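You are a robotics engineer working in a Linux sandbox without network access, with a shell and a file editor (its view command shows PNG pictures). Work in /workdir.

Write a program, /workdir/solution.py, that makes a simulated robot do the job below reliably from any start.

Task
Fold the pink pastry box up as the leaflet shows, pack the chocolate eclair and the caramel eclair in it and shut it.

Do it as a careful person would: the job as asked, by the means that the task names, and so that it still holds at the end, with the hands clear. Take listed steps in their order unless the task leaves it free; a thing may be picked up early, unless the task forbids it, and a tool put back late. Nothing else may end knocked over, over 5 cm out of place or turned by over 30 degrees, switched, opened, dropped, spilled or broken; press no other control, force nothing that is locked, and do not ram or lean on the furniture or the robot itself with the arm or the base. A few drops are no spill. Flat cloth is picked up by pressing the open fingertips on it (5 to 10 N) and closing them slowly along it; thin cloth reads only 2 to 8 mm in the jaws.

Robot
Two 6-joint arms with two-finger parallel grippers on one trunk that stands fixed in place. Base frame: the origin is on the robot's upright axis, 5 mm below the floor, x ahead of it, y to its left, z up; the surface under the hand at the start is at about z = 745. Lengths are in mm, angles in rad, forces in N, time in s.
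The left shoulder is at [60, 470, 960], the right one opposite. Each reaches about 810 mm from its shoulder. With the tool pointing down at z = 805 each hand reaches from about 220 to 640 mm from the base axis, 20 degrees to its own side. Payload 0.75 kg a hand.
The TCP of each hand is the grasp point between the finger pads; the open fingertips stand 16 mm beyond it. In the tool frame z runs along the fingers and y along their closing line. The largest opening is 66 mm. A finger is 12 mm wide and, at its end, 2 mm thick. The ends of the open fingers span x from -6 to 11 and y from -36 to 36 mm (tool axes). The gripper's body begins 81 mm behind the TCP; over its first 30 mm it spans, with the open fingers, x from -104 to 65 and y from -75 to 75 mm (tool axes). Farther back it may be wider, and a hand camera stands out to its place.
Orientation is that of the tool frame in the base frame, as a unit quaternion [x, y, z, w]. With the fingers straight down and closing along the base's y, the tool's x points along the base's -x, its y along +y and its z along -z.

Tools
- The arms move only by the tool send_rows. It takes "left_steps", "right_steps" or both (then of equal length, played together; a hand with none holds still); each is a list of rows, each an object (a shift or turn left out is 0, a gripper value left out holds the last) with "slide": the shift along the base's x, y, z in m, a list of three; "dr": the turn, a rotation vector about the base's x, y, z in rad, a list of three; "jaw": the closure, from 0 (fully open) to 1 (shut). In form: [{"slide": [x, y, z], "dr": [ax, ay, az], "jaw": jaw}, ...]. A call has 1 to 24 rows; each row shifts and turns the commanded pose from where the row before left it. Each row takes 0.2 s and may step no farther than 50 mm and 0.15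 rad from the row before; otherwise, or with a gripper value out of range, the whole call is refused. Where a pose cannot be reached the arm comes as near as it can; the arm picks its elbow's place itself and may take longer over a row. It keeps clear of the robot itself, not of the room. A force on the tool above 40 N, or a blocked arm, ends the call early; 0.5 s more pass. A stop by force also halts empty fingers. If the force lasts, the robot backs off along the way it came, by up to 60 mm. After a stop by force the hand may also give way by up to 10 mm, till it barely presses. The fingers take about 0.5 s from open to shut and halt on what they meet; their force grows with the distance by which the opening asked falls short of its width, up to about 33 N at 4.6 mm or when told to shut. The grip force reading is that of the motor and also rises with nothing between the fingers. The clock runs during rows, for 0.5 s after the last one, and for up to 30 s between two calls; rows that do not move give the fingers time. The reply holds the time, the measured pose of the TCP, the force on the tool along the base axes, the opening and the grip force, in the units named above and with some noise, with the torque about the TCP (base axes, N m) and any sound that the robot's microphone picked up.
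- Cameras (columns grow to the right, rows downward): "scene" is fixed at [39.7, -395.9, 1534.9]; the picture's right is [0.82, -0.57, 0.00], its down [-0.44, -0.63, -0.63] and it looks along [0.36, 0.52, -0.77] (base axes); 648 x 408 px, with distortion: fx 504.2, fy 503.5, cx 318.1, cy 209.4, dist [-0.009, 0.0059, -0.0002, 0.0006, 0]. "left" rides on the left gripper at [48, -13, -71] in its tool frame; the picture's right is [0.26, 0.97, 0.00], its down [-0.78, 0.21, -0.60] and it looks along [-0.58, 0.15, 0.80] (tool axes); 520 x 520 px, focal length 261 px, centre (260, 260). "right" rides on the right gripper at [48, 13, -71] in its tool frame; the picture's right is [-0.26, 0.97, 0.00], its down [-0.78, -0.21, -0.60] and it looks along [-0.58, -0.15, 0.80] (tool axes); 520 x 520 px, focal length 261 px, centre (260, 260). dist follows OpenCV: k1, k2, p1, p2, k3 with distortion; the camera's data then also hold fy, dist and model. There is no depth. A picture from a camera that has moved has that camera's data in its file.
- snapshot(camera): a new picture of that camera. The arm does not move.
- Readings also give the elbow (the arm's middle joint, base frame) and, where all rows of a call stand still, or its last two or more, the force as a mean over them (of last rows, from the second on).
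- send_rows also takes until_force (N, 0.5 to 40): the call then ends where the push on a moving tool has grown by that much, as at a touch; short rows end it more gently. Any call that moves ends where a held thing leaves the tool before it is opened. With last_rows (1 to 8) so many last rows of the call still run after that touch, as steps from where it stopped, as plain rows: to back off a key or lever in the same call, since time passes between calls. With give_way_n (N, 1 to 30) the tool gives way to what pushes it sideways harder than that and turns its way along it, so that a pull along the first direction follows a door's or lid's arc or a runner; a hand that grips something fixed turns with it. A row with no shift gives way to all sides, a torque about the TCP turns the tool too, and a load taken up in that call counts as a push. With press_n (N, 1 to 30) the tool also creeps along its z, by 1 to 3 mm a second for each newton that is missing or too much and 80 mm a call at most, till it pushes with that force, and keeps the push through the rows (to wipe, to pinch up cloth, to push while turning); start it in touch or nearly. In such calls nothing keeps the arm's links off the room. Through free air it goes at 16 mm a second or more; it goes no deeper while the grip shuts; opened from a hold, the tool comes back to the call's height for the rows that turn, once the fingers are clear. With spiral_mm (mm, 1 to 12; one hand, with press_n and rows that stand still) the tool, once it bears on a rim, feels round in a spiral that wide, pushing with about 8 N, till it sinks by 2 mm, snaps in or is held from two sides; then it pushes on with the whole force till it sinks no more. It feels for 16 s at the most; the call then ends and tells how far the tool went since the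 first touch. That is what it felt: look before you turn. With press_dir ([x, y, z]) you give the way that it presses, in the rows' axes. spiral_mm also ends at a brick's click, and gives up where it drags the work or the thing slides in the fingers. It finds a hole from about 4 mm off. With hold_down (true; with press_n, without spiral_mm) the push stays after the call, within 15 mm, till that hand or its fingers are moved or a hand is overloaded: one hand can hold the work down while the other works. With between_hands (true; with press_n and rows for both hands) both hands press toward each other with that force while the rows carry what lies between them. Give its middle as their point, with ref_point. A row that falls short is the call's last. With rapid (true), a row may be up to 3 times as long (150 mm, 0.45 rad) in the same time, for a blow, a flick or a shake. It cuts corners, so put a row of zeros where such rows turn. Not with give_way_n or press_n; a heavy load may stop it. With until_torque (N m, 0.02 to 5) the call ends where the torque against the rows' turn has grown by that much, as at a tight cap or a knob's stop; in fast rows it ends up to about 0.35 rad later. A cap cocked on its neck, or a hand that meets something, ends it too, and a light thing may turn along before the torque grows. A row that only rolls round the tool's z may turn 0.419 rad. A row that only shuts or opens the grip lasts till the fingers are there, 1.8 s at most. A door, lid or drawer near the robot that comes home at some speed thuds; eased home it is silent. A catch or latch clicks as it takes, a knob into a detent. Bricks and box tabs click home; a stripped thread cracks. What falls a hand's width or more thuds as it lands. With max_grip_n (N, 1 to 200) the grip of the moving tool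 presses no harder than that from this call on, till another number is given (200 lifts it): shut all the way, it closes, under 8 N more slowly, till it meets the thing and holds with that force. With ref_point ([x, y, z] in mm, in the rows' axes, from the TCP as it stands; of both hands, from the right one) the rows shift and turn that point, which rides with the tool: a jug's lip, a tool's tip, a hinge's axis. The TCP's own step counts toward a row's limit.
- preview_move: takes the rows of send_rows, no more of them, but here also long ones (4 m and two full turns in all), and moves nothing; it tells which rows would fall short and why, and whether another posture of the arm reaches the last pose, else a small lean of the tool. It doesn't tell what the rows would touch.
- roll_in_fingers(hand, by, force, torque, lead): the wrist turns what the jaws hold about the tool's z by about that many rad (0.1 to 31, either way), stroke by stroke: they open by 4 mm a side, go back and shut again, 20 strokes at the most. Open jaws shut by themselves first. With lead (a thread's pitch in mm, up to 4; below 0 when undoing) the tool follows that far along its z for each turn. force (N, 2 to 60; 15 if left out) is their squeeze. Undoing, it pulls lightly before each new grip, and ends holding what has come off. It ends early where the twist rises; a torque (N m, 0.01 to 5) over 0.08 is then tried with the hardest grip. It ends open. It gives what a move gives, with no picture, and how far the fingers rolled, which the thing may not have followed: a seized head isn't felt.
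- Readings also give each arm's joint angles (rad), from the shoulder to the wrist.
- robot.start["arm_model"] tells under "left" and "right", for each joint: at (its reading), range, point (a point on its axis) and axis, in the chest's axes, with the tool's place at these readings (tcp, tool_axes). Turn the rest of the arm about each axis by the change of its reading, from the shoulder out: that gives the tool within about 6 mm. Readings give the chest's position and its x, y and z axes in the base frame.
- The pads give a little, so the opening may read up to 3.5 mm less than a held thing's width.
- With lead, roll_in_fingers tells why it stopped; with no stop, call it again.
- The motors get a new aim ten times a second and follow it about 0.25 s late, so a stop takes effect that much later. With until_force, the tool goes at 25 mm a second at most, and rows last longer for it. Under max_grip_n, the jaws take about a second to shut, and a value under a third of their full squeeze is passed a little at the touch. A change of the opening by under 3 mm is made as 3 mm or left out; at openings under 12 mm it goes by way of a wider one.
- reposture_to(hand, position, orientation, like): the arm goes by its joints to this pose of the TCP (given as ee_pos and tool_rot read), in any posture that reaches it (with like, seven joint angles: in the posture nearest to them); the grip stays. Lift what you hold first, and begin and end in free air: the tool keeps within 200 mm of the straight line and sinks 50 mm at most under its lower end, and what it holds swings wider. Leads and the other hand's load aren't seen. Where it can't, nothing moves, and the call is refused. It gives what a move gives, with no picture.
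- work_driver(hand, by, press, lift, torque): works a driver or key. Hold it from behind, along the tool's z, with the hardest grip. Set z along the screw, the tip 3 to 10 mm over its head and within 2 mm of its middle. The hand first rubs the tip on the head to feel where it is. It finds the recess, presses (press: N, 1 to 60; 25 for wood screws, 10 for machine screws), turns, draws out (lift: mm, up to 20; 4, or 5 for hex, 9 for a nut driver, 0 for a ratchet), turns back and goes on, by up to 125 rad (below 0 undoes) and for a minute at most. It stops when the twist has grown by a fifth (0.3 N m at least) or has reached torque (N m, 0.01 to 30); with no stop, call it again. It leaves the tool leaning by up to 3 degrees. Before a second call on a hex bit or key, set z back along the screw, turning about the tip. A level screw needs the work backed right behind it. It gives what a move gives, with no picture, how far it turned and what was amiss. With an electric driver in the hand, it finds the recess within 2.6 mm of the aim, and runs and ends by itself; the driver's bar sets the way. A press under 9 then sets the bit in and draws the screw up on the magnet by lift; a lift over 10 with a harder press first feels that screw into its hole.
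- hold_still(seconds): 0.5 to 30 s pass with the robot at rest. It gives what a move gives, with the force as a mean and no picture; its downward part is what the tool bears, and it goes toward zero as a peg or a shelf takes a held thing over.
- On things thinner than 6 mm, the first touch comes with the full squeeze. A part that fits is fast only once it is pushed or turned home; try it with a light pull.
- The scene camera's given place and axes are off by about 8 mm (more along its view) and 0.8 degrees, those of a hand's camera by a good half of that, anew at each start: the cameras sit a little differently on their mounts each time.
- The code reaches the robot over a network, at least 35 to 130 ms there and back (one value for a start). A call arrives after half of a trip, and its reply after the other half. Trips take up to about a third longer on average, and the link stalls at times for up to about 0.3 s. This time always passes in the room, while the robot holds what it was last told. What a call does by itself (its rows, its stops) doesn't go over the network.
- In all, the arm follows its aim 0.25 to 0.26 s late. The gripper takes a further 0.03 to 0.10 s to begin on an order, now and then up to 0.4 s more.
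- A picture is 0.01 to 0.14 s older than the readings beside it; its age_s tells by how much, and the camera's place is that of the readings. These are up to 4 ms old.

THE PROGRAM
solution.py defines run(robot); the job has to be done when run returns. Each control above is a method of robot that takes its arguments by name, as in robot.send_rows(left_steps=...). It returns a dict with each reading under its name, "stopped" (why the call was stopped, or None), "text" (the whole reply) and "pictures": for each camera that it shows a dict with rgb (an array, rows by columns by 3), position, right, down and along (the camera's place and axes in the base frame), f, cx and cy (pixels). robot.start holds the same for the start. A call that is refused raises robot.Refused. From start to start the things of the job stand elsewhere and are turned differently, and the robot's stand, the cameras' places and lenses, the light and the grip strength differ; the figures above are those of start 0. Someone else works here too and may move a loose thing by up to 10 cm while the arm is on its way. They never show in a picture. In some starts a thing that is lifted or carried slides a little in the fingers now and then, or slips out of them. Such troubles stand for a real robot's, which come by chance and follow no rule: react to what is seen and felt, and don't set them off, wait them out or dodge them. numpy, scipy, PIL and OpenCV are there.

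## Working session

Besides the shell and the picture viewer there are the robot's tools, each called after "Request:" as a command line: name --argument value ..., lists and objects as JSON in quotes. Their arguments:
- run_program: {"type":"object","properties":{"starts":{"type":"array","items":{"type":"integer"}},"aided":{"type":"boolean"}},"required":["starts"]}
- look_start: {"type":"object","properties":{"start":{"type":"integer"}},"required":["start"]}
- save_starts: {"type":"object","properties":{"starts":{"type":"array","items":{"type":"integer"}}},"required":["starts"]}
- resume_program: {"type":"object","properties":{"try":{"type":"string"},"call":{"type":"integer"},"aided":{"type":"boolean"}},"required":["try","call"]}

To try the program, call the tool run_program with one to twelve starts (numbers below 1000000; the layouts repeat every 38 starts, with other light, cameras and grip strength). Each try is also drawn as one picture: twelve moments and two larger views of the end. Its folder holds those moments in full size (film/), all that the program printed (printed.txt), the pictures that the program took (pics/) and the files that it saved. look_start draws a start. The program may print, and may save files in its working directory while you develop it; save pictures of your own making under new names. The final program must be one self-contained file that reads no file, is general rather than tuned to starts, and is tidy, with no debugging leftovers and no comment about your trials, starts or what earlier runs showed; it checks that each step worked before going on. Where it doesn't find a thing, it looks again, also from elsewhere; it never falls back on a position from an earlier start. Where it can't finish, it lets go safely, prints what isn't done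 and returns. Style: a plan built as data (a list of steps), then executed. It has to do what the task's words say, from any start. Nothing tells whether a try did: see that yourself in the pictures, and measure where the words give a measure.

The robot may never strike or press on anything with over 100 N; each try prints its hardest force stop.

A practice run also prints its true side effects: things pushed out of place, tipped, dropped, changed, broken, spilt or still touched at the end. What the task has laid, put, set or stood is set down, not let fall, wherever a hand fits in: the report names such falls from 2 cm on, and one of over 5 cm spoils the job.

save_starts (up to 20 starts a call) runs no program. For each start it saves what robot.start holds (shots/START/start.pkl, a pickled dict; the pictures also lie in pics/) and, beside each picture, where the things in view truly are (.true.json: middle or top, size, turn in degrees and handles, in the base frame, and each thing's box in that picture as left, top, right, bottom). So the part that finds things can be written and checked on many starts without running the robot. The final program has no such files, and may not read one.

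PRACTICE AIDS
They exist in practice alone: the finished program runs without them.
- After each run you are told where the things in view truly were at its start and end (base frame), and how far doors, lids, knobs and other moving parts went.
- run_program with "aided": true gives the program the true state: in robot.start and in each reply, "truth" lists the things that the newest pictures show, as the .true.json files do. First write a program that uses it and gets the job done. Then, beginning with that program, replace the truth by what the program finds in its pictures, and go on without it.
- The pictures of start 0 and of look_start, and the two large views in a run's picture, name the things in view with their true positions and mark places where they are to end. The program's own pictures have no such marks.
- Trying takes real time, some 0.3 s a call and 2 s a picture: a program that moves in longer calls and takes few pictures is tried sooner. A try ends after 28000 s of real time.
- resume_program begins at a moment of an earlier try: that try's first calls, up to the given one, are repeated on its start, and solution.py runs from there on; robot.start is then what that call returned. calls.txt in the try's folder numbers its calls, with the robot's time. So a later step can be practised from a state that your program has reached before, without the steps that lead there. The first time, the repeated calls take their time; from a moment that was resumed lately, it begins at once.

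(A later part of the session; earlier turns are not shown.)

Request:
run_program --starts '[153,154,155,171,182,185,186,187,159,178,152,188]' --aided true

```text
start 153: the program ran to its end; ended at 1068 s after 579 calls; force stops 0; side effects: none; picture: runs/066_start153/film.png
truly, at the start (base frame, mm): pink pastry box middle [324.0, 128.0, 744.0], turned -29.0 degrees; chocolate eclair middle [481.0, -62.0, 759.0], turned -23.0 degrees; pink pastry box inside top [326.0, 132.0, 745.0], turned -29.0 degrees; caramel eclair middle [453.0, -132.0, 759.0], turned -19.0 degrees; pink pastry box back wall middle [362.0, 197.0, 744.0], turned to -0.0 degrees (shut 90.0, open 0.0); pink pastry box front wall middle [286.0, 59.0, 744.0], turned to 0.0 degrees (shut 90.0, open 0.0); pink pastry box left outer wall middle [227.0, 182.0, 744.0], turned to -0.0 degrees (shut 90.0, open 0.0); pink pastry box left back ear middle [272.0, 245.0, 744.0], turned to 0.0 degrees (shut 90.0, open 0.0); pink pastry box right outer wall middle [421.0, 74.0, 744.0], turned to -0.0 degrees (shut 90.0, open 0.0); pink pastry box right back ear middle [451.0, 146.0, 744.0], turned to 0.0 degrees (shut 90.0, open 0.0); pink pastry box left front ear middle [197.0, 110.0, 744.0], turned to -0.0 degrees (shut 90.0, open 0.0); pink pastry box left wall top middle [200.0, 197.0, 744.0], turned to -0.0 degrees (shut 90.0, open 0.0); pink pastry box lid middle [400.0, 265.0, 744.0], turned to -0.0 degrees (shut 90.0, open 0.0); pink pastry box right front ear middle [376.0, 11.0, 744.0], turned to -0.0 degrees (shut 90.0, open 0.0); pink pastry box right wall top middle [448.0, 59.0, 744.0], turned to -0.0 degrees (shut 90.0, open 0.0); pink pastry box left lid wing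 middle [319.0, 310.0, 744.0], turned to 0.0 degrees (shut 90.0, open 0.0)
truly, at the end (base frame, mm): pink pastry box left wall top middle [404.0, 203.0, 799.0], turned to 86.2 degrees (shut 90.0, open 0.0); pink pastry box left outer wall middle [404.0, 207.0, 772.0], turned to 89.5 degrees (shut 90.0, open 0.0); pink pastry box left lid wing middle [404.0, 191.0, 777.0], turned to 103.1 degrees (shut 90.0, open 0.0); pink pastry box left inner wall middle [404.0, 200.0, 773.0], turned to 93.1 degrees (shut 90.0, open 0.0); pink pastry box lid middle [400.0, 123.0, 797.0], turned to 91.5 degrees (shut 90.0, open 0.0); pink pastry box front wall middle [348.0, 126.0, 771.0], turned to 89.3 degrees (shut 90.0, open 0.0); pink pastry box back wall middle [450.0, 121.0, 772.0], turned to 91.1 degrees (shut 90.0, open 0.0); white eclair tray middle [469.0, -95.0, 746.0], turned -112.0 degrees; pink pastry box right wall top middle [395.0, 43.0, 799.0], turned to 88.7 degrees (shut 90.0, open 0.0); pink pastry box right inner wall middle [395.0, 47.0, 772.0], turned to 90.6 degrees (shut 90.0, open 0.0); leaflet middle [593.0, 432.0, 875.0], turned -52.0 degrees; pink pastry box right outer wall middle [395.0, 40.0, 772.0], turned to 89.5 degrees (shut 90.0, open 0.0)
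truly, parts that move: pink pastry box back wall turns from 90 (shut) to 0 (open) degrees: -0 at the start, -0 to 152.7 on the way, 91.1 at the end; pink pastry box front wall turns from 90 (shut) to 0 (open) degrees: 0 at the start, 0 to 89.7 on the way, 89.3 at the end; pink pastry box left outer wall turns from 90 (shut) to 0 (open) degrees: -0 at the start, -0 to 90.5 on the way, 89.5 at the end; pink pastry box left back ear turns from 90 (shut) to 0 (open) degrees: 0 at the start, -44.3 to 148 on the way, 89.4 at the end; pink pastry box right outer wall turns from 90 (shut) to 0 (open) degrees: -0 at the start, -0 to 90.5 on the way, 89.5 at the end; pink pastry box right back ear turns from 90 (shut) to 0 (open) degrees: 0 at the start, -44.3 to 151.9 on the way, 89.4 at the end; pink pastry box left front ear turns from 90 (shut) to 0 (open) degrees: -0 at the start, -0 to 161.1 on the way, 89.4 at the end; pink pastry box left wall top turns from 90 (shut) to 0 (open) degrees: -0 at the start, -0 to 98 on the way, 86.2 at the end

start 154: the program ran to its end; ended at 1230 s after 635 calls; force stops 0; side effects: none; picture: runs/066_start154/film.png
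truly, at the start (base frame, mm): pink pastry box middle [500.0, 240.0, 733.0], turned 51.0 degrees; chocolate eclair middle [527.0, -102.0, 748.0], turned 46.0 degrees; pink pastry box inside top [497.0, 243.0, 734.0], turned 51.0 degrees; caramel eclair middle [584.0, -152.0, 748.0], turned 50.0 degrees; white eclair tray middle [556.0, -127.0, 735.0], turned -42.0 degrees; pink pastry box left back ear middle [376.0, 210.0, 733.0], turned to 0.0 degrees (shut 90.0, open 0.0); pink pastry box left lid wing middle [321.0, 268.0, 733.0], turned to 0.0 degrees (shut 90.0, open 0.0); pink pastry box left inner wall middle [392.0, 107.0, 733.0], turned to -0.0 degrees (shut 90.0, open 0.0); pink pastry box left outer wall middle [430.0, 154.0, 733.0], turned to -0.0 degrees (shut 90.0, open 0.0); pink pastry box back wall middle [439.0, 290.0, 733.0], turned to -0.0 degrees (shut 90.0, open 0.0); pink pastry box left wall top middle [411.0, 130.0, 733.0], turned to -0.0 degrees (shut 90.0, open 0.0); pink pastry box lid middle [379.0, 339.0, 733.0], turned to -0.0 degrees (shut 90.0, open 0.0); pink pastry box left front ear middle [496.0, 112.0, 733.0], turned to -0.0 degrees (shut 90.0, open 0.0); pink pastry box tuck flap middle [322.0, 386.0, 733.0], turned to -0.0 degrees (shut 90.0, open 0.0); pink pastry box right lid wing middle [437.0, 411.0, 733.0], turned to 0.0 degrees (shut 90.0, open 0.0); pink pastry box right back ear middle [505.0, 368.0, 733.0], turned to 0.0 degrees (shut 90.0, open 0.0)
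truly, at the end (base frame, mm): pink pastry box right wall top middle [379.0, -88.0, 788.0], turned to 87.0 degrees (shut 90.0, open 0.0); pink pastry box right outer wall middle [379.0, -91.0, 761.0], turned to 89.5 degrees (shut 90.0, open 0.0); pink pastry box right inner wall middle [380.0, -84.0, 761.0], turned to 92.2 degrees (shut 90.0, open 0.0); pink pastry box right lid wing middle [381.0, -76.0, 766.0], turned to 101.1 degrees (shut 90.0, open 0.0); pink pastry box lid middle [382.0, -8.0, 785.0], turned to 91.5 degrees (shut 90.0, open 0.0); pink pastry box left wall top middle [384.0, 73.0, 788.0], turned to 91.6 degrees (shut 90.0, open 0.0); pink pastry box front wall middle [330.0, -6.0, 760.0], turned to 89.3 degrees (shut 90.0, open 0.0); pink pastry box tuck flap middle [333.0, -6.0, 759.0], turned to 88.0 degrees (shut 90.0, open 0.0); pink pastry box left outer wall middle [385.0, 76.0, 761.0], turned to 89.5 degrees (shut 90.0, open 0.0); pink pastry box left inner wall middle [384.0, 69.0, 761.0], turned to 87.6 degrees (shut 90.0, open 0.0); pink pastry box left lid wing middle [385.0, 60.0, 766.0], turned to 103.3 degrees (shut 90.0, open 0.0); pink pastry box back wall middle [433.0, -9.0, 760.0], turned to 91.2 degrees (shut 90.0, open 0.0); white eclair tray middle [554.0, -129.0, 735.0], turned -42.0 degrees
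truly, parts that move: pink pastry box left back ear turns from 90 (shut) to 0 (open) degrees: 0 at the start, -33.6 to 148.1 on the way, 89.4 at the end; pink pastry box left lid wing turns from 90 (shut) to 0 (open) degrees: 0 at the start, -12 to 172 on the way, 103.3 at the end; pink pastry box left inner wall turns from 90 (shut) to 0 (open) degrees: -0 at the start, -0 to 108.6 on the way, 87.6 at the end; pink pastry box left outer wall turns from 90 (shut) to 0 (open) degrees: -0 at the start, -0 to 90.5 on the way, 89.5 at the end; pink pastry box back wall turns from 90 (shut) to 0 (open) degrees: -0 at the start, -0 to 149.9 on the way, 91.2 at the end; pink pastry box left wall top turns from 90 (shut) to 0 (open) degrees: -0 at the start, -0.1 to 97.1 on the way, 91.6 at the end; pink pastry box lid turns from 90 (shut) to 0 (open) degrees: -0 at the start, -48.6 to 91.5 on the way, 91.5 at the end; pink pastry box left front ear turns from 90 (shut) to 0 (open) degrees: -0 at the start, -0 to 158.5 on the way, 89.4 at the end

start 155: the program ran to its end; ended at 1014 s after 559 calls; force stops 0; side effects: none; picture: runs/066_start155/film.png
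truly, at the start (base frame, mm): pink pastry box middle [273.0, 233.0, 736.0], turned -72.0 degrees; chocolate eclair middle [525.0, -82.0, 752.0], turned -160.0 degrees; pink pastry box inside top [277.0, 234.0, 738.0], turned -72.0 degrees; caramel eclair middle [496.0, -11.0, 751.0], turned -156.0 degrees; pink pastry box lid middle [422.0, 281.0, 736.0], turned to -0.0 degrees (shut 90.0, open 0.0); pink pastry box back wall middle [349.0, 257.0, 736.0], turned to -0.0 degrees (shut 90.0, open 0.0); pink pastry box left lid wing middle [395.0, 368.0, 736.0], turned to 0.0 degrees (shut 90.0, open 0.0); pink pastry box left back ear middle [316.0, 354.0, 736.0], turned to 0.0 degrees (shut 90.0, open 0.0); pink pastry box tuck flap middle [492.0, 303.0, 736.0], turned to -0.0 degrees (shut 90.0, open 0.0); pink pastry box right lid wing middle [451.0, 194.0, 736.0], turned to 0.0 degrees (shut 90.0, open 0.0); pink pastry box right inner wall middle [326.0, 69.0, 736.0], turned to -0.0 degrees (shut 90.0, open 0.0); pink pastry box right back ear middle [379.0, 159.0, 736.0], turned to 0.0 degrees (shut 90.0, open 0.0); pink pastry box right wall top middle [317.0, 98.0, 736.0], turned to -0.0 degrees (shut 90.0, open 0.0); pink pastry box left outer wall middle [239.0, 338.0, 736.0], turned to -0.0 degrees (shut 90.0, open 0.0); pink pastry box right front ear middle [231.0, 112.0, 736.0], turned to -0.0 degrees (shut 90.0, open 0.0); pink pastry box right outer wall middle [307.0, 127.0, 736.0], turned to -0.0 degrees (shut 90.0, open 0.0)
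truly, at the end (base frame, mm): pink pastry box left wall top middle [380.0, 201.0, 792.0], turned to 85.5 degrees (shut 90.0, open 0.0); pink pastry box left outer wall middle [380.0, 204.0, 764.0], turned to 89.5 degrees (shut 90.0, open 0.0); pink pastry box left lid wing middle [381.0, 188.0, 770.0], turned to 103.1 degrees (shut 90.0, open 0.0); pink pastry box left inner wall middle [380.0, 197.0, 765.0], turned to 93.8 degrees (shut 90.0, open 0.0); pink pastry box lid middle [381.0, 120.0, 789.0], turned to 91.5 degrees (shut 90.0, open 0.0); pink pastry box front wall middle [329.0, 120.0, 764.0], turned to 89.3 degrees (shut 90.0, open 0.0); pink pastry box tuck flap middle [332.0, 120.0, 763.0], turned to 88.1 degrees (shut 90.0, open 0.0); pink pastry box back wall middle [432.0, 121.0, 764.0], turned to 91.1 degrees (shut 90.0, open 0.0); pink pastry box right wall top middle [382.0, 40.0, 792.0], turned to 88.1 degrees (shut 90.0, open 0.0); pink pastry box right lid wing middle [382.0, 52.0, 770.0], turned to 100.7 degrees (shut 90.0, open 0.0); pink pastry box right outer wall middle [382.0, 37.0, 764.0], turned to 89.5 degrees (shut 90.0, open 0.0); pink pastry box right inner wall middle [381.0, 44.0, 765.0], turned to 91.1 degrees (shut 90.0, open 0.0); white eclair tray middle [512.0, -49.0, 739.0], turned 112.0 degrees
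truly, parts that move: pink pastry box lid turns from 90 (shut) to 0 (open) degrees: -0 at the start, -50.2 to 91.5 on the way, 91.5 at the end; pink pastry box back wall turns from 90 (shut) to 0 (open) degrees: -0 at the start, -0 to 151.2 on the way, 91.1 at the end; pink pastry box left lid wing turns from 90 (shut) to 0 (open) degrees: 0 at the start, -11.7 to 172 on the way, 103.1 at the end; pink pastry box left back ear turns from 90 (shut) to 0 (open) degrees: 0 at the start, -39 to 148.8 on the way, 89.4 at the end; pink pastry box tuck flap turns from 90 (shut) to 0 (open) degrees: -0 at the start, -0.8 to 116.4 on the way, 88.1 at the end; pink pastry box right lid wing turns from 90 (shut) to 0 (open) degrees: 0 at the start, 0 to 172 on the way, 100.7 at the end; pink pastry box right inner wall turns from 90 (shut) to 0 (open) degrees: -0 at the start, -0 to 109.3 on the way, 91.1 at the end; pink pastry box right back ear turns from 90 (shut) to 0 (open) degrees: 0 at the start, -39 to 150.9 on the way, 89.4 at the end

start 171: the program ran to its end; ended at 1063 s after 571 calls; force stops 0; side effects: none; picture: runs/066_start171/film.png
truly, at the start (base frame, mm): pink pastry box middle [333.0, 295.0, 738.0], turned -111.0 degrees; chocolate eclair middle [493.0, 30.0, 753.0], turned -41.0 degrees; pink pastry box inside top [337.0, 293.0, 740.0], turned -111.0 degrees; caramel eclair middle [445.0, -29.0, 753.0], turned -37.0 degrees; pink pastry box right inner wall middle [271.0, 135.0, 738.0], turned to -0.0 degrees (shut 90.0, open 0.0); pink pastry box right wall top middle [281.0, 163.0, 738.0], turned to -0.0 degrees (shut 90.0, open 0.0); pink pastry box left outer wall middle [373.0, 398.0, 738.0], turned to -0.0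 degrees (shut 90.0, open 0.0); pink pastry box left wall top middle [385.0, 427.0, 738.0], turned to -0.0 degrees (shut 90.0, open 0.0); white eclair tray middle [469.0, 0.0, 741.0], turned -129.0 degrees; pink pastry box left inner wall middle [395.0, 455.0, 738.0], turned to -0.0 degrees (shut 90.0, open 0.0); pink pastry box left back ear middle [442.0, 362.0, 738.0], turned to 0.0 degrees (shut 90.0, open 0.0); pink pastry box left front ear middle [298.0, 418.0, 738.0], turned to -0.0 degrees (shut 90.0, open 0.0); pink pastry box right back ear middle [368.0, 171.0, 738.0], turned to 0.0 degrees (shut 90.0, open 0.0); pink pastry box right outer wall middle [293.0, 191.0, 738.0], turned to -0.0 degrees (shut 90.0, open 0.0); pink pastry box back wall middle [407.0, 266.0, 738.0], turned to -0.0 degrees (shut 90.0, open 0.0); pink pastry box right lid wing middle [446.0, 152.0, 738.0], turned to 0.0 degrees (shut 90.0, open 0.0)
truly, at the end (base frame, mm): pink pastry box left wall top middle [413.0, 313.0, 793.0], turned to 85.1 degrees (shut 90.0, open 0.0); pink pastry box lid middle [408.0, 233.0, 791.0], turned to 91.5 degrees (shut 90.0, open 0.0); pink pastry box front wall middle [355.0, 236.0, 765.0], turned to 89.3 degrees (shut 90.0, open 0.0); pink pastry box tuck flap middle [358.0, 236.0, 765.0], turned to 88.0 degrees (shut 90.0, open 0.0); pink pastry box left lid wing middle [413.0, 300.0, 771.0], turned to 103.0 degrees (shut 90.0, open 0.0); pink pastry box left inner wall middle [412.0, 309.0, 767.0], turned to 94.2 degrees (shut 90.0, open 0.0); pink pastry box left outer wall middle [413.0, 316.0, 766.0], turned to 89.5 degrees (shut 90.0, open 0.0); pink pastry box right wall top middle [401.0, 153.0, 794.0], turned to 81.5 degrees (shut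 90.0, open 0.0); pink pastry box back wall middle [458.0, 229.0, 766.0], turned to 91.1 degrees (shut 90.0, open 0.0); pink pastry box right inner wall middle [402.0, 157.0, 767.0], turned to 97.7 degrees (shut 90.0, open 0.0); pink pastry box right outer wall middle [401.0, 150.0, 766.0], turned to 89.5 degrees (shut 90.0, open 0.0); white eclair tray middle [468.0, -2.0, 741.0], turned -129.0 degrees; leaflet middle [667.0, 365.0, 869.0], turned -78.0 degrees
truly, parts that move: pink pastry box right inner wall turns from 90 (shut) to 0 (open) degrees: -0 at the start, -0 to 109.6 on the way, 97.7 at the end; pink pastry box right wall top turns from 90 (shut) to 0 (open) degrees: -0 at the start, -0 to 97.9 on the way, 81.5 at the end; pink pastry box left outer wall turns from 90 (shut) to 0 (open) degrees: -0 at the start, -0 to 90.5 on the way, 89.5 at the end; pink pastry box left wall top turns from 90 (shut) to 0 (open) degrees: -0 at the start, -0 to 97.2 on the way, 85.1 at the end; pink pastry box left inner wall turns from 90 (shut) to 0 (open) degrees: -0 at the start, -0 to 108.9 on the way, 94.2 at the end; pink pastry box left back ear turns from 90 (shut) to 0 (open) degrees: 0 at the start, -33.8 to 148.6 on the way, 89.4 at the end; pink pastry box left front ear turns from 90 (shut) to 0 (open) degrees: -0 at the start, -0 to 159.2 on the way, 89.4 at the end; pink pastry box right back ear turns from 90 (shut) to 0 (open) degrees: 0 at the start, -33.8 to 154.4 on the way, 89.4 at the end

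start 182: the program ran to its end; ended at 1069 s after 569 calls; force stops 0; side effects: none; picture: runs/066_start182/film.png
truly, at the start (base frame, mm): pink pastry box middle [323.0, 277.0, 750.0], turned -81.0 degrees; chocolate eclair middle [328.0, -91.0, 766.0], turned 84.0 degrees; pink pastry box inside top [327.0, 277.0, 752.0], turned -81.0 degrees; caramel eclair middle [404.0, -96.0, 765.0], turned 88.0 degrees; white eclair tray middle [366.0, -93.0, 753.0], turned -4.0 degrees; pink pastry box right inner wall middle [348.0, 107.0, 750.0], turned to -0.0 degrees (shut 90.0, open 0.0); pink pastry box right wall top middle [344.0, 136.0, 750.0], turned to -0.0 degrees (shut 90.0, open 0.0); pink pastry box right outer wall middle [339.0, 167.0, 750.0], turned to -0.0 degrees (shut 90.0, open 0.0); pink pastry box back wall middle [401.0, 288.0, 750.0], turned to -0.0 degrees (shut 90.0, open 0.0); pink pastry box left lid wing middle [464.0, 391.0, 750.0], turned to 0.0 degrees (shut 90.0, open 0.0); pink pastry box lid middle [477.0, 300.0, 750.0], turned to -0.0 degrees (shut 90.0, open 0.0); pink pastry box left back ear middle [384.0, 389.0, 750.0], turned to 0.0 degrees (shut 90.0, open 0.0); pink pastry box right front ear middle [261.0, 164.0, 750.0], turned to -0.0 degrees (shut 90.0, open 0.0); pink pastry box right back ear middle [414.0, 187.0, 750.0], turned to 0.0 degrees (shut 90.0, open 0.0); pink pastry box tuck flap middle [550.0, 311.0, 750.0], turned to -0.0 degrees (shut 90.0, open 0.0); pink pastry box left outer wall middle [306.0, 386.0, 750.0], turned to -0.0 degrees (shut 90.0, open 0.0)
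truly, at the end (base frame, mm): pink pastry box left wall top middle [384.0, 180.0, 806.0], turned to 83.5 degrees (shut 90.0, open 0.0); pink pastry box left outer wall middle [384.0, 184.0, 778.0], turned to 89.5 degrees (shut 90.0, open 0.0); white eclair tray middle [369.0, -97.0, 753.0], turned -5.0 degrees; pink pastry box lid middle [382.0, 100.0, 803.0], turned to 91.5 degrees (shut 90.0, open 0.0); pink pastry box front wall middle [330.0, 101.0, 778.0], turned to 89.3 degrees (shut 90.0, open 0.0); pink pastry box tuck flap middle [333.0, 101.0, 777.0], turned to 88.0 degrees (shut 90.0, open 0.0); pink pastry box right wall top middle [380.0, 20.0, 805.0], turned to 90.8 degrees (shut 90.0, open 0.0); pink pastry box back wall middle [433.0, 99.0, 778.0], turned to 91.1 degrees (shut 90.0, open 0.0); pink pastry box right outer wall middle [380.0, 17.0, 778.0], turned to 89.5 degrees (shut 90.0, open 0.0); pink pastry box right inner wall middle [380.0, 24.0, 779.0], turned to 88.4 degrees (shut 90.0, open 0.0); pink pastry box right lid wing middle [381.0, 32.0, 784.0], turned to 100.9 degrees (shut 90.0, open 0.0); leaflet middle [689.0, 129.0, 882.0], turned -99.0 degrees
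truly, parts that move: pink pastry box right inner wall turns from 90 (shut) to 0 (open) degrees: -0 at the start, -0 to 109.6 on the way, 88.4 at the end; pink pastry box right wall top turns from 90 (shut) to 0 (open) degrees: -0 at the start, -0 to 92 on the way, 90.8 at the end; pink pastry box right outer wall turns from 90 (shut) to 0 (open) degrees: -0 at the start, -0 to 90.5 on the way, 89.5 at the end; pink pastry box back wall turns from 90 (shut) to 0 (open) degrees: -0 at the start, -0 to 149.7 on the way, 91.1 at the end; pink pastry box left lid wing turns from 90 (shut) to 0 (open) degrees: 0 at the start, -11.9 to 172 on the way, 103.3 at the end; pink pastry box lid turns from 90 (shut) to 0 (open) degrees: -0 at the start, -48.9 to 91.5 on the way, 91.5 at the end; pink pastry box left back ear turns from 90 (shut) to 0 (open) degrees: 0 at the start, -33.1 to 147.7 on the way, 89.4 at the end; pink pastry box right front ear turns from 90 (shut) to 0 (open) degrees: -0 at the start, -3.3 to 159 on the way, 89.4 at the end

start 185: the program ran to its end; ended at 1058 s after 571 calls; force stops 0; side effects: none; picture: runs/066_start185/film.png
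truly, at the start (base frame, mm): pink pastry box middle [293.0, 175.0, 738.0], turned -102.0 degrees; chocolate eclair middle [482.0, -175.0, 754.0], turned -141.0 degrees; pink pastry box inside top [297.0, 174.0, 740.0], turned -102.0 degrees; caramel eclair middle [432.0, -118.0, 753.0], turned -137.0 degrees; white eclair tray middle [457.0, -146.0, 741.0], turned 131.0 degrees; pink pastry box back wall middle [370.0, 158.0, 738.0], turned to -0.0 degrees (shut 90.0, open 0.0); pink pastry box left back ear middle [390.0, 259.0, 738.0], turned to 0.0 degrees (shut 90.0, open 0.0); pink pastry box lid middle [446.0, 142.0, 738.0], turned to -0.0 degrees (shut 90.0, open 0.0); pink pastry box right lid wing middle [428.0, 52.0, 738.0], turned to 0.0 degrees (shut 90.0, open 0.0); pink pastry box left lid wing middle [466.0, 232.0, 738.0], turned to 0.0 degrees (shut 90.0, open 0.0); pink pastry box left outer wall middle [316.0, 284.0, 738.0], turned to -0.0 degrees (shut 90.0, open 0.0); pink pastry box right back ear middle [348.0, 59.0, 738.0], turned to 0.0 degrees (shut 90.0, open 0.0); pink pastry box right inner wall middle [257.0, 7.0, 738.0], turned to -0.0 degrees (shut 90.0, open 0.0); pink pastry box left wall top middle [323.0, 314.0, 738.0], turned to -0.0 degrees (shut 90.0, open 0.0); pink pastry box right wall top middle [264.0, 36.0, 738.0], turned to -0.0 degrees (shut 90.0, open 0.0); pink pastry box tuck flap middle [518.0, 127.0, 738.0], turned to -0.0 degrees (shut 90.0, open 0.0)
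truly, at the end (base frame, mm): pink pastry box left wall top middle [389.0, 137.0, 794.0], turned to 85.8 degrees (shut 90.0, open 0.0); pink pastry box left outer wall middle [389.0, 140.0, 766.0], turned to 89.5 degrees (shut 90.0, open 0.0); pink pastry box right wall top middle [387.0, -23.0, 794.0], turned to 85.1 degrees (shut 90.0, open 0.0); pink pastry box left lid wing middle [390.0, 124.0, 772.0], turned to 103.2 degrees (shut 90.0, open 0.0); white eclair tray middle [458.0, -145.0, 741.0], turned 130.0 degrees; pink pastry box right outer wall middle [387.0, -27.0, 766.0], turned to 89.5 degrees (shut 90.0, open 0.0); pink pastry box right inner wall middle [387.0, -20.0, 767.0], turned to 94.2 degrees (shut 90.0, open 0.0); pink pastry box right lid wing middle [388.0, -11.0, 772.0], turned to 101.0 degrees (shut 90.0, open 0.0); pink pastry box lid middle [388.0, 57.0, 791.0], turned to 91.4 degrees (shut 90.0, open 0.0); pink pastry box front wall middle [336.0, 58.0, 766.0], turned to 89.3 degrees (shut 90.0, open 0.0); pink pastry box tuck flap middle [339.0, 58.0, 765.0], turned to 88.1 degrees (shut 90.0, open 0.0); pink pastry box back wall middle [439.0, 56.0, 766.0], turned to 91.2 degrees (shut 90.0, open 0.0); leaflet middle [647.0, 289.0, 870.0], turned -76.0 degrees
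truly, parts that move: pink pastry box back wall turns from 90 (shut) to 0 (open) degrees: -0 at the start, -0 to 153 on the way, 91.2 at the end; pink pastry box left back ear turns from 90 (shut) to 0 (open) degrees: 0 at the start, -45.4 to 149.1 on the way, 89.4 at the end; pink pastry box lid turns from 90 (shut) to 0 (open) degrees: -0 at the start, -50.9 to 91.4 on the way, 91.4 at the end; pink pastry box right lid wing turns from 90 (shut) to 0 (open) degrees: 0 at the start, 0 to 172 on the way, 101 at the end; pink pastry box left lid wing turns from 90 (shut) to 0 (open) degrees: 0 at the start, -11.5 to 172 on the way, 103.2 at the end; pink pastry box left outer wall turns from 90 (shut) to 0 (open) degrees: -0 at the start, -0 to 90.5 on the way, 89.5 at the end; pink pastry box right back ear turns from 90 (shut) to 0 (open) degrees: 0 at the start, -45.4 to 154.9 on the way, 89.4 at the end; pink pastry box right inner wall turns from 90 (shut) to 0 (open) degrees: -0 at the start, -0 to 108.4 on the way, 94.2 at the end

start 186: the program ran to its end; ended at 1007 s after 539 calls; force stops 0; side effects: none; picture: runs/066_start186/film.png
truly, at the start (base frame, mm): pink pastry box middle [359.0, 124.0, 741.0], turned -133.0 degrees; chocolate eclair middle [558.0, -196.0, 756.0], turned -95.0 degrees; pink pastry box inside top [362.0, 121.0, 743.0], turned -133.0 degrees; caramel eclair middle [482.0, -192.0, 756.0], turned -91.0 degrees; white eclair tray middle [520.0, -194.0, 744.0], turned 177.0 degrees; pink pastry box left front ear middle [372.0, 252.0, 741.0], turned to -0.0 degrees (shut 90.0, open 0.0); pink pastry box left outer wall middle [435.0, 206.0, 741.0], turned to -0.0 degrees (shut 90.0, open 0.0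); pink pastry box front wall middle [302.0, 178.0, 741.0], turned to 0.0 degrees (shut 90.0, open 0.0); pink pastry box left wall top middle [456.0, 228.0, 741.0], turned to -0.0 degrees (shut 90.0, open 0.0); pink pastry box right lid wing middle [412.0, -50.0, 741.0], turned to 0.0 degrees (shut 90.0, open 0.0); pink pastry box left inner wall middle [476.0, 250.0, 741.0], turned to -0.0 degrees (shut 90.0, open 0.0); pink pastry box left back ear middle [486.0, 146.0, 741.0], turned to 0.0 degrees (shut 90.0, open 0.0); pink pastry box back wall middle [417.0, 70.0, 741.0], turned to -0.0 degrees (shut 90.0, open 0.0); pink pastry box tuck flap middle [528.0, -32.0, 741.0], turned to -0.0 degrees (shut 90.0, open 0.0); pink pastry box right front ear middle [233.0, 102.0, 741.0], turned to -0.0 degrees (shut 90.0, open 0.0); pink pastry box right outer wall middle [284.0, 43.0, 741.0], turned to -0.0 degrees (shut 90.0, open 0.0)
truly, at the end (base frame, mm): pink pastry box right wall top middle [377.0, -84.0, 797.0], turned to 85.6 degrees (shut 90.0, open 0.0); pink pastry box right outer wall middle [377.0, -88.0, 769.0], turned to 89.5 degrees (shut 90.0, open 0.0); pink pastry box right inner wall middle [377.0, -81.0, 770.0], turned to 93.6 degrees (shut 90.0, open 0.0); pink pastry box right lid wing middle [378.0, -72.0, 774.0], turned to 101.1 degrees (shut 90.0, open 0.0); pink pastry box lid middle [380.0, -4.0, 794.0], turned to 91.5 degrees (shut 90.0, open 0.0); pink pastry box left wall top middle [383.0, 76.0, 796.0], turned to 91.6 degrees (shut 90.0, open 0.0); pink pastry box front wall middle [328.0, -2.0, 768.0], turned to 89.3 degrees (shut 90.0, open 0.0); pink pastry box tuck flap middle [331.0, -3.0, 768.0], turned to 88.0 degrees (shut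 90.0, open 0.0); pink pastry box left outer wall middle [383.0, 79.0, 769.0], turned to 89.5 degrees (shut 90.0, open 0.0); pink pastry box left inner wall middle [383.0, 72.0, 769.0], turned to 87.7 degrees (shut 90.0, open 0.0); pink pastry box left lid wing middle [383.0, 63.0, 775.0], turned to 103.3 degrees (shut 90.0, open 0.0); white eclair tray middle [521.0, -216.0, 744.0], turned 177.0 degrees; pink pastry box back wall middle [431.0, -6.0, 769.0], turned to 91.2 degrees (shut 90.0, open 0.0)
truly, parts that move: pink pastry box left front ear turns from 90 (shut) to 0 (open) degrees: -0 at the start, -0 to 155 on the way, 89.4 at the end; pink pastry box left outer wall turns from 90 (shut) to 0 (open) degrees: -0 at the start, -0 to 90.5 on the way, 89.5 at the end; pink pastry box front wall turns from 90 (shut) to 0 (open) degrees: 0 at the start, 0 to 90.3 on the way, 89.3 at the end; pink pastry box left wall top turns from 90 (shut) to 0 (open) degrees: -0 at the start, -0.1 to 98.2 on the way, 91.6 at the end; pink pastry box right lid wing turns from 90 (shut) to 0 (open) degrees: 0 at the start, 0 to 172 on the way, 101.1 at the end; pink pastry box left inner wall turns from 90 (shut) to 0 (open) degrees: -0 at the start, -0 to 108.2 on the way, 87.7 at the end; pink pastry box left back ear turns from 90 (shut) to 0 (open) degrees: 0 at the start, -44.2 to 149.3 on the way, 89.4 at the end; pink pastry box back wall turns from 90 (shut) to 0 (open) degrees: -0 at the start, -0 to 152.6 on the way, 91.2 at the end

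start 187: the program ran to its end; ended at 1029 s after 542 calls; force stops 0; side effects: none; picture: runs/066_start187/film.png
truly, at the start (base frame, mm): pink pastry box middle [339.0, 129.0, 745.0], turned -101.0 degrees; chocolate eclair middle [498.0, -187.0, 760.0], turned -164.0 degrees; pink pastry box inside top [343.0, 128.0, 746.0], turned -101.0 degrees; caramel eclair middle [474.0, -115.0, 760.0], turned -160.0 degrees; pink pastry box left back ear middle [435.0, 215.0, 745.0], turned to 0.0 degrees (shut 90.0, open 0.0); pink pastry box back wall middle [417.0, 114.0, 745.0], turned to -0.0 degrees (shut 90.0, open 0.0); pink pastry box left outer wall middle [360.0, 238.0, 745.0], turned to -0.0 degrees (shut 90.0, open 0.0); pink pastry box left wall top middle [366.0, 268.0, 745.0], turned to -0.0 degrees (shut 90.0, open 0.0); pink pastry box left inner wall middle [372.0, 298.0, 745.0], turned to -0.0 degrees (shut 90.0, open 0.0); pink pastry box left lid wing middle [511.0, 189.0, 745.0], turned to 0.0 degrees (shut 90.0, open 0.0); pink pastry box left front ear middle [283.0, 244.0, 745.0], turned to -0.0 degrees (shut 90.0, open 0.0); pink pastry box front wall middle [262.0, 144.0, 745.0], turned to 0.0 degrees (shut 90.0, open 0.0); pink pastry box lid middle [493.0, 99.0, 745.0], turned to -0.0 degrees (shut 90.0, open 0.0); pink pastry box right back ear middle [396.0, 14.0, 745.0], turned to 0.0 degrees (shut 90.0, open 0.0); pink pastry box right outer wall middle [318.0, 20.0, 745.0], turned to -0.0 degrees (shut 90.0, open 0.0); pink pastry box right lid wing middle [476.0, 9.0, 745.0], turned to 0.0 degrees (shut 90.0, open 0.0)
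truly, at the end (base frame, mm): pink pastry box right wall top middle [381.0, -55.0, 800.0], turned to 80.5 degrees (shut 90.0, open 0.0); pink pastry box left wall top middle [389.0, 106.0, 800.0], turned to 84.5 degrees (shut 90.0, open 0.0); pink pastry box right outer wall middle [381.0, -58.0, 772.0], turned to 89.6 degrees (shut 90.0, open 0.0); pink pastry box right inner wall middle [381.0, -51.0, 774.0], turned to 98.6 degrees (shut 90.0, open 0.0); pink pastry box right lid wing middle [382.0, -43.0, 778.0], turned to 101.1 degrees (shut 90.0, open 0.0); pink pastry box left outer wall middle [389.0, 109.0, 772.0], turned to 89.5 degrees (shut 90.0, open 0.0); pink pastry box left inner wall middle [389.0, 102.0, 774.0], turned to 94.7 degrees (shut 90.0, open 0.0); white eclair tray middle [491.0, -155.0, 747.0], turned 108.0 degrees; pink pastry box lid middle [385.0, 26.0, 797.0], turned to 91.5 degrees (shut 90.0, open 0.0); pink pastry box front wall middle [333.0, 28.0, 772.0], turned to 89.3 degrees (shut 90.0, open 0.0); pink pastry box tuck flap middle [336.0, 28.0, 771.0], turned to 88.0 degrees (shut 90.0, open 0.0); pink pastry box back wall middle [436.0, 23.0, 772.0], turned to 91.2 degrees (shut 90.0, open 0.0)
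truly, parts that move: pink pastry box left back ear turns from 90 (shut) to 0 (open) degrees: 0 at the start, -39.1 to 148.8 on the way, 89.4 at the end; pink pastry box back wall turns from 90 (shut) to 0 (open) degrees: -0 at the start, -0 to 151.3 on the way, 91.2 at the end; pink pastry box left outer wall turns from 90 (shut) to 0 (open) degrees: -0 at the start, -0 to 90.5 on the way, 89.5 at the end; pink pastry box left wall top turns from 90 (shut) to 0 (open) degrees: -0 at the start, -0 to 88.4 on the way, 84.5 at the end; pink pastry box left inner wall turns from 90 (shut) to 0 (open) degrees: -0 at the start, -0 to 109.5 on the way, 94.7 at the end; pink pastry box left lid wing turns from 90 (shut) to 0 (open) degrees: 0 at the start, -12 to 172 on the way, 103.2 at the end; pink pastry box left front ear turns from 90 (shut) to 0 (open) degrees: -0 at the start, -0 to 155.2 on the way, 89.4 at the end; pink pastry box front wall turns from 90 (shut) to 0 (open) degrees: 0 at the start, 0 to 90.3 on the way, 89.3 at the end

start 159: the program ran to its end; ended at 936 s after 513 calls; force stops 0; side effects: none; picture: runs/066_start159/film.png
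truly, at the start (base frame, mm): pink pastry box middle [315.0, -3.0, 737.0], turned -94.0 degrees; chocolate eclair middle [449.0, -349.0, 753.0], turned 171.0 degrees; pink pastry box inside top [319.0, -3.0, 739.0], turned -94.0 degrees; caramel eclair middle [458.0, -273.0, 752.0], turned 175.0 degrees; pink pastry box back wall middle [394.0, -9.0, 737.0], turned to -0.0 degrees (shut 90.0, open 0.0); pink pastry box left back ear middle [400.0, 93.0, 737.0], turned to 0.0 degrees (shut 90.0, open 0.0); pink pastry box left outer wall middle [324.0, 108.0, 737.0], turned to -0.0 degrees (shut 90.0, open 0.0); pink pastry box left wall top middle [326.0, 138.0, 737.0], turned to -0.0 degrees (shut 90.0, open 0.0); pink pastry box front wall middle [237.0, 3.0, 737.0], turned to 0.0 degrees (shut 90.0, open 0.0); pink pastry box lid middle [472.0, -15.0, 737.0], turned to -0.0 degrees (shut 90.0, open 0.0); pink pastry box left lid wing middle [479.0, 77.0, 737.0], turned to 0.0 degrees (shut 90.0, open 0.0); pink pastry box left front ear middle [246.0, 105.0, 737.0], turned to -0.0 degrees (shut 90.0, open 0.0); pink pastry box right back ear middle [385.0, -111.0, 737.0], turned to 0.0 degrees (shut 90.0, open 0.0); pink pastry box left inner wall middle [328.0, 168.0, 737.0], turned to -0.0 degrees (shut 90.0, open 0.0); pink pastry box right outer wall middle [307.0, -114.0, 737.0], turned to -0.0 degrees (shut 90.0, open 0.0); pink pastry box right lid wing middle [465.0, -106.0, 737.0], turned to 0.0 degrees (shut 90.0, open 0.0)
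truly, at the end (base frame, mm): pink pastry box right wall top middle [381.0, -88.0, 793.0], turned to 85.1 degrees (shut 90.0, open 0.0); pink pastry box right outer wall middle [381.0, -92.0, 765.0], turned to 89.5 degrees (shut 90.0, open 0.0); pink pastry box right inner wall middle [381.0, -85.0, 766.0], turned to 94.1 degrees (shut 90.0, open 0.0); pink pastry box right lid wing middle [382.0, -76.0, 771.0], turned to 101.1 degrees (shut 90.0, open 0.0); pink pastry box lid middle [383.0, -8.0, 790.0], turned to 91.5 degrees (shut 90.0, open 0.0); pink pastry box left wall top middle [383.0, 72.0, 793.0], turned to 85.1 degrees (shut 90.0, open 0.0); white eclair tray middle [454.0, -311.0, 740.0], turned 83.0 degrees; pink pastry box front wall middle [330.0, -8.0, 765.0], turned to 89.3 degrees (shut 90.0, open 0.0); pink pastry box tuck flap middle [333.0, -8.0, 764.0], turned to 88.1 degrees (shut 90.0, open 0.0); pink pastry box left outer wall middle [383.0, 75.0, 765.0], turned to 89.5 degrees (shut 90.0, open 0.0); pink pastry box left inner wall middle [383.0, 68.0, 766.0], turned to 94.1 degrees (shut 90.0, open 0.0); pink pastry box left lid wing middle [384.0, 59.0, 771.0], turned to 103.3 degrees (shut 90.0, open 0.0); pink pastry box back wall middle [433.0, -9.0, 765.0], turned to 91.2 degrees (shut 90.0, open 0.0)
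truly, parts that move: pink pastry box back wall turns from 90 (shut) to 0 (open) degrees: -0 at the start, -0 to 153.1 on the way, 91.2 at the end; pink pastry box left back ear turns from 90 (shut) to 0 (open) degrees: 0 at the start, -45.8 to 149 on the way, 89.4 at the end; pink pastry box left outer wall turns from 90 (shut) to 0 (open) degrees: -0 at the start, -0 to 90.5 on the way, 89.5 at the end; pink pastry box left wall top turns from 90 (shut) to 0 (open) degrees: -0 at the start, -0 to 98.2 on the way, 85.1 at the end; pink pastry box front wall turns from 90 (shut) to 0 (open) degrees: 0 at the start, 0 to 89.9 on the way, 89.3 at the end; pink pastry box lid turns from 90 (shut) to 0 (open) degrees: -0 at the start, -51.5 to 91.5 on the way, 91.5 at the end; pink pastry box left lid wing turns from 90 (shut) to 0 (open) degrees: 0 at the start, -11.7 to 172 on the way, 103.3 at the end; pink pastry box left front ear turns from 90 (shut) to 0 (open) degrees: -0 at the start, -0 to 159.7 on the way, 89.4 at the end

start 178: the program ran to its end; ended at 952 s after 534 calls; force stops 0; side effects: none; picture: runs/066_start178/film.png
truly, at the start (base frame, mm): pink pastry box middle [370.0, 99.0, 745.0], turned -88.0 degrees; chocolate eclair middle [284.0, -449.0, 761.0], turned 123.0 degrees; pink pastry box inside top [374.0, 99.0, 747.0], turned -88.0 degrees; caramel eclair middle [346.0, -406.0, 761.0], turned 127.0 degrees; pink pastry box right front ear middle [297.0, -7.0, 745.0], turned to -0.0 degrees (shut 90.0, open 0.0); white eclair tray middle [315.0, -427.0, 748.0], turned 35.0 degrees; pink pastry box front wall middle [291.0, 95.0, 745.0], turned to 0.0 degrees (shut 90.0, open 0.0); pink pastry box right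 outer wall middle [374.0, -12.0, 745.0], turned to -0.0 degrees (shut 90.0, open 0.0); pink pastry box right wall top middle [376.0, -43.0, 745.0], turned to -0.0 degrees (shut 90.0, open 0.0); pink pastry box right inner wall middle [377.0, -73.0, 745.0], turned to -0.0 degrees (shut 90.0, open 0.0); pink pastry box right back ear middle [452.0, 0.0, 745.0], turned to 0.0 degrees (shut 90.0, open 0.0); pink pastry box left front ear middle [288.0, 198.0, 745.0], turned to -0.0 degrees (shut 90.0, open 0.0); pink pastry box back wall middle [449.0, 102.0, 745.0], turned to -0.0 degrees (shut 90.0, open 0.0); pink pastry box left outer wall middle [365.0, 210.0, 745.0], turned to -0.0 degrees (shut 90.0, open 0.0); pink pastry box left wall top middle [364.0, 240.0, 745.0], turned to -0.0 degrees (shut 90.0, open 0.0); pink pastry box left back ear middle [443.0, 204.0, 745.0], turned to 0.0 degrees (shut 90.0, open 0.0)
truly, at the end (base frame, mm): pink pastry box right wall top middle [386.0, -83.0, 801.0], turned to 85.5 degrees (shut 90.0, open 0.0); pink pastry box right outer wall middle [386.0, -86.0, 773.0], turned to 89.5 degrees (shut 90.0, open 0.0); pink pastry box right inner wall middle [386.0, -79.0, 774.0], turned to 93.7 degrees (shut 90.0, open 0.0); pink pastry box right lid wing middle [387.0, -71.0, 779.0], turned to 101.3 degrees (shut 90.0, open 0.0); pink pastry box lid middle [389.0, -3.0, 798.0], turned to 91.5 degrees (shut 90.0, open 0.0); pink pastry box left wall top middle [391.0, 77.0, 801.0], turned to 82.8 degrees (shut 90.0, open 0.0); pink pastry box front wall middle [337.0, -1.0, 773.0], turned to 89.3 degrees (shut 90.0, open 0.0); pink pastry box tuck flap middle [340.0, -1.0, 772.0], turned to 88.0 degrees (shut 90.0, open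 0.0); pink pastry box left outer wall middle [391.0, 81.0, 773.0], turned to 89.5 degrees (shut 90.0, open 0.0); pink pastry box left inner wall middle [391.0, 73.0, 775.0], turned to 96.3 degrees (shut 90.0, open 0.0); pink pastry box left lid wing middle [391.0, 64.0, 779.0], turned to 103.3 degrees (shut 90.0, open 0.0); pink pastry box back wall middle [439.0, -4.0, 773.0], turned to 91.2 degrees (shut 90.0, open 0.0); white eclair tray middle [315.0, -427.0, 748.0], turned 35.0 degrees
truly, parts that move: pink pastry box right front ear turns from 90 (shut) to 0 (open) degrees: -0 at the start, -2.3 to 162 on the way, 89.4 at the end; pink pastry box front wall turns from 90 (shut) to 0 (open) degrees: 0 at the start, 0 to 89.9 on the way, 89.3 at the end; pink pastry box right outer wall turns from 90 (shut) to 0 (open) degrees: -0 at the start, -0 to 90.5 on the way, 89.5 at the end; pink pastry box right wall top turns from 90 (shut) to 0 (open) degrees: -0 at the start, -0 to 93.1 on the way, 85.5 at the end; pink pastry box right inner wall turns from 90 (shut) to 0 (open) degrees: -0 at the start, -0 to 108.3 on the way, 93.7 at the end; pink pastry box right back ear turns from 90 (shut) to 0 (open) degrees: 0 at the start, -30.8 to 151.8 on the way, 89.4 at the end; pink pastry box left front ear turns from 90 (shut) to 0 (open) degrees: -0 at the start, -0 to 159.2 on the way, 89.4 at the end; pink pastry box back wall turns from 90 (shut) to 0 (open) degrees: -0 at the start, -0 to 149.1 on the way, 91.2 at the end

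start 152: the program ran to its end; ended at 978 s after 540 calls; force stops 0; side effects: none; picture: runs/066_start152/film.png
truly, at the start (base frame, mm): pink pastry box middle [343.0, 103.0, 747.0], turned -110.0 degrees; chocolate eclair middle [477.0, -175.0, 762.0], turned -70.0 degrees; pink pastry box inside top [347.0, 102.0, 748.0], turned -110.0 degrees; caramel eclair middle [407.0, -204.0, 762.0], turned -66.0 degrees; pink pastry box front wall middle [269.0, 130.0, 747.0], turned to 0.0 degrees (shut 90.0, open 0.0); pink pastry box left outer wall middle [381.0, 208.0, 747.0], turned to -0.0 degrees (shut 90.0, open 0.0); pink pastry box back wall middle [418.0, 76.0, 747.0], turned to -0.0 degrees (shut 90.0, open 0.0); pink pastry box left front ear middle [305.0, 226.0, 747.0], turned to -0.0 degrees (shut 90.0, open 0.0); pink pastry box left wall top middle [392.0, 237.0, 747.0], turned to -0.0 degrees (shut 90.0, open 0.0); pink pastry box left back ear middle [451.0, 173.0, 747.0], turned to 0.0 degrees (shut 90.0, open 0.0); pink pastry box right outer wall middle [306.0, -1.0, 747.0], turned to -0.0 degrees (shut 90.0, open 0.0); pink pastry box right front ear middle [236.0, 33.0, 747.0], turned to -0.0 degrees (shut 90.0, open 0.0); pink pastry box right back ear middle [382.0, -19.0, 747.0], turned to 0.0 degrees (shut 90.0, open 0.0); pink pastry box left inner wall middle [402.0, 265.0, 747.0], turned to -0.0 degrees (shut 90.0, open 0.0); pink pastry box right wall top middle [295.0, -30.0, 747.0], turned to -0.0 degrees (shut 90.0, open 0.0); pink pastry box lid middle [491.0, 50.0, 747.0], turned to -0.0 degrees (shut 90.0, open 0.0)
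truly, at the end (base frame, mm): pink pastry box right wall top middle [381.0, -88.0, 802.0], turned to 83.1 degrees (shut 90.0, open 0.0); pink pastry box right outer wall middle [381.0, -91.0, 774.0], turned to 89.5 degrees (shut 90.0, open 0.0); pink pastry box right inner wall middle [381.0, -84.0, 776.0], turned to 96.1 degrees (shut 90.0, open 0.0); pink pastry box right lid wing middle [382.0, -76.0, 780.0], turned to 100.9 degrees (shut 90.0, open 0.0); white eclair tray middle [453.0, -208.0, 749.0], turned -158.0 degrees; pink pastry box lid middle [382.0, -8.0, 799.0], turned to 91.5 degrees (shut 90.0, open 0.0); pink pastry box left wall top middle [383.0, 73.0, 802.0], turned to 86.9 degrees (shut 90.0, open 0.0); pink pastry box front wall middle [330.0, -7.0, 774.0], turned to 89.3 degrees (shut 90.0, open 0.0); pink pastry box tuck flap middle [333.0, -7.0, 773.0], turned to 88.0 degrees (shut 90.0, open 0.0); pink pastry box left outer wall middle [383.0, 76.0, 774.0], turned to 89.5 degrees (shut 90.0, open 0.0); pink pastry box left inner wall middle [383.0, 69.0, 775.0], turned to 92.3 degrees (shut 90.0, open 0.0); pink pastry box left lid wing middle [384.0, 60.0, 780.0], turned to 103.3 degrees (shut 90.0, open 0.0); pink pastry box back wall middle [433.0, -8.0, 774.0], turned to 91.2 degrees (shut 90.0, open 0.0)
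truly, parts that move: pink pastry box front wall turns from 90 (shut) to 0 (open) degrees: 0 at the start, 0 to 90 on the way, 89.3 at the end; pink pastry box left outer wall turns from 90 (shut) to 0 (open) degrees: -0 at the start, -0 to 90.5 on the way, 89.5 at the end; pink pastry box back wall turns from 90 (shut) to 0 (open) degrees: -0 at the start, -0 to 149.4 on the way, 91.2 at the end; pink pastry box left front ear turns from 90 (shut) to 0 (open) degrees: -0 at the start, -0 to 153.5 on the way, 89.4 at the end; pink pastry box left wall top turns from 90 (shut) to 0 (open) degrees: -0 at the start, -0.1 to 95.5 on the way, 86.9 at the end; pink pastry box left back ear turns from 90 (shut) to 0 (open) degrees: 0 at the start, -31.8 to 147 on the way, 89.4 at the end; pink pastry box right outer wall turns from 90 (shut) to 0 (open) degrees: -0 at the start, -0 to 90.5 on the way, 89.5 at the end; pink pastry box right front ear turns from 90 (shut) to 0 (open) degrees: -0 at the start, -4.2 to 158.5 on the way, 89.4 at the end

start 188: the program ran to its end; ended at 958 s after 524 calls; force stops 0; side effects: none; picture: runs/066_start188/film.png
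truly, at the start (base frame, mm): pink pastry box middle [356.0, 6.0, 739.0], turned -98.0 degrees; chocolate eclair middle [464.0, -342.0, 754.0], turned 168.0 degrees; pink pastry box inside top [360.0, 5.0, 741.0], turned -98.0 degrees; caramel eclair middle [477.0, -267.0, 754.0], turned 172.0 degrees; white eclair tray middle [471.0, -304.0, 742.0], turned 80.0 degrees; pink pastry box front wall middle [278.0, 16.0, 739.0], turned to 0.0 degrees (shut 90.0, open 0.0); pink pastry box back wall middle [435.0, -5.0, 739.0], turned to -0.0 degrees (shut 90.0, open 0.0); pink pastry box left outer wall middle [371.0, 116.0, 739.0], turned to -0.0 degrees (shut 90.0, open 0.0); pink pastry box left front ear middle [293.0, 118.0, 739.0], turned to -0.0 degrees (shut 90.0, open 0.0); pink pastry box left back ear middle [447.0, 97.0, 739.0], turned to 0.0 degrees (shut 90.0, open 0.0); pink pastry box left wall top middle [375.0, 147.0, 739.0], turned to -0.0 degrees (shut 90.0, open 0.0); pink pastry box right outer wall middle [341.0, -104.0, 739.0], turned to -0.0 degrees (shut 90.0, open 0.0); pink pastry box right front ear middle [266.0, -85.0, 739.0], turned to -0.0 degrees (shut 90.0, open 0.0); pink pastry box right back ear middle [420.0, -106.0, 739.0], turned to 0.0 degrees (shut 90.0, open 0.0); pink pastry box right inner wall middle [333.0, -164.0, 739.0], turned to -0.0 degrees (shut 90.0, open 0.0); pink pastry box left inner wall middle [379.0, 176.0, 739.0], turned to -0.0 degrees (shut 90.0, open 0.0)
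truly, at the end (base frame, mm): pink pastry box right wall top middle [384.0, -90.0, 794.0], turned to 89.5 degrees (shut 90.0, open 0.0); pink pastry box right outer wall middle [384.0, -93.0, 767.0], turned to 89.5 degrees (shut 90.0, open 0.0); pink pastry box right inner wall middle [383.0, -86.0, 767.0], turned to 89.7 degrees (shut 90.0, open 0.0); pink pastry box right lid wing middle [384.0, -77.0, 772.0], turned to 101.7 degrees (shut 90.0, open 0.0); pink pastry box lid middle [383.0, -9.0, 792.0], turned to 91.5 degrees (shut 90.0, open 0.0); pink pastry box left wall top middle [381.0, 71.0, 794.0], turned to 91.0 degrees (shut 90.0, open 0.0); pink pastry box front wall middle [330.0, -10.0, 766.0], turned to 89.3 degrees (shut 90.0, open 0.0); pink pastry box tuck flap middle [333.0, -10.0, 765.0], turned to 88.0 degrees (shut 90.0, open 0.0); white eclair tray middle [471.0, -304.0, 742.0], turned 80.0 degrees; pink pastry box left outer wall middle [381.0, 74.0, 767.0], turned to 89.5 degrees (shut 90.0, open 0.0); pink pastry box left inner wall middle [381.0, 67.0, 767.0], turned to 88.3 degrees (shut 90.0, open 0.0); pink pastry box left lid wing middle [382.0, 58.0, 772.0], turned to 103.3 degrees (shut 90.0, open 0.0); pink pastry box back wall middle [433.0, -9.0, 767.0], turned to 91.2 degrees (shut 90.0, open 0.0)
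truly, parts that move: pink pastry box front wall turns from 90 (shut) to 0 (open) degrees: 0 at the start, 0 to 90 on the way, 89.3 at the end; pink pastry box back wall turns from 90 (shut) to 0 (open) degrees: -0 at the start, -0 to 156.4 on the way, 91.2 at the end; pink pastry box left outer wall turns from 90 (shut) to 0 (open) degrees: -0 at the start, -0 to 90.5 on the way, 89.5 at the end; pink pastry box left front ear turns from 90 (shut) to 0 (open) degrees: -0 at the start, -0 to 157.1 on the way, 89.4 at the end; pink pastry box left back ear turns from 90 (shut) to 0 (open) degrees: 0 at the start, -57.7 to 150.2 on the way, 89.4 at the end; pink pastry box left wall top turns from 90 (shut) to 0 (open) degrees: -0 at the start, -0 to 98.4 on the way, 91 at the end; pink pastry box right outer wall turns from 90 (shut) to 0 (open) degrees: -0 at the start, -0 to 90.5 on the way, 89.5 at the end; pink pastry box right front ear turns from 90 (shut) to 0 (open) degrees: -0 at the start, -12 to 156.2 on the way, 89.4 at the end
```

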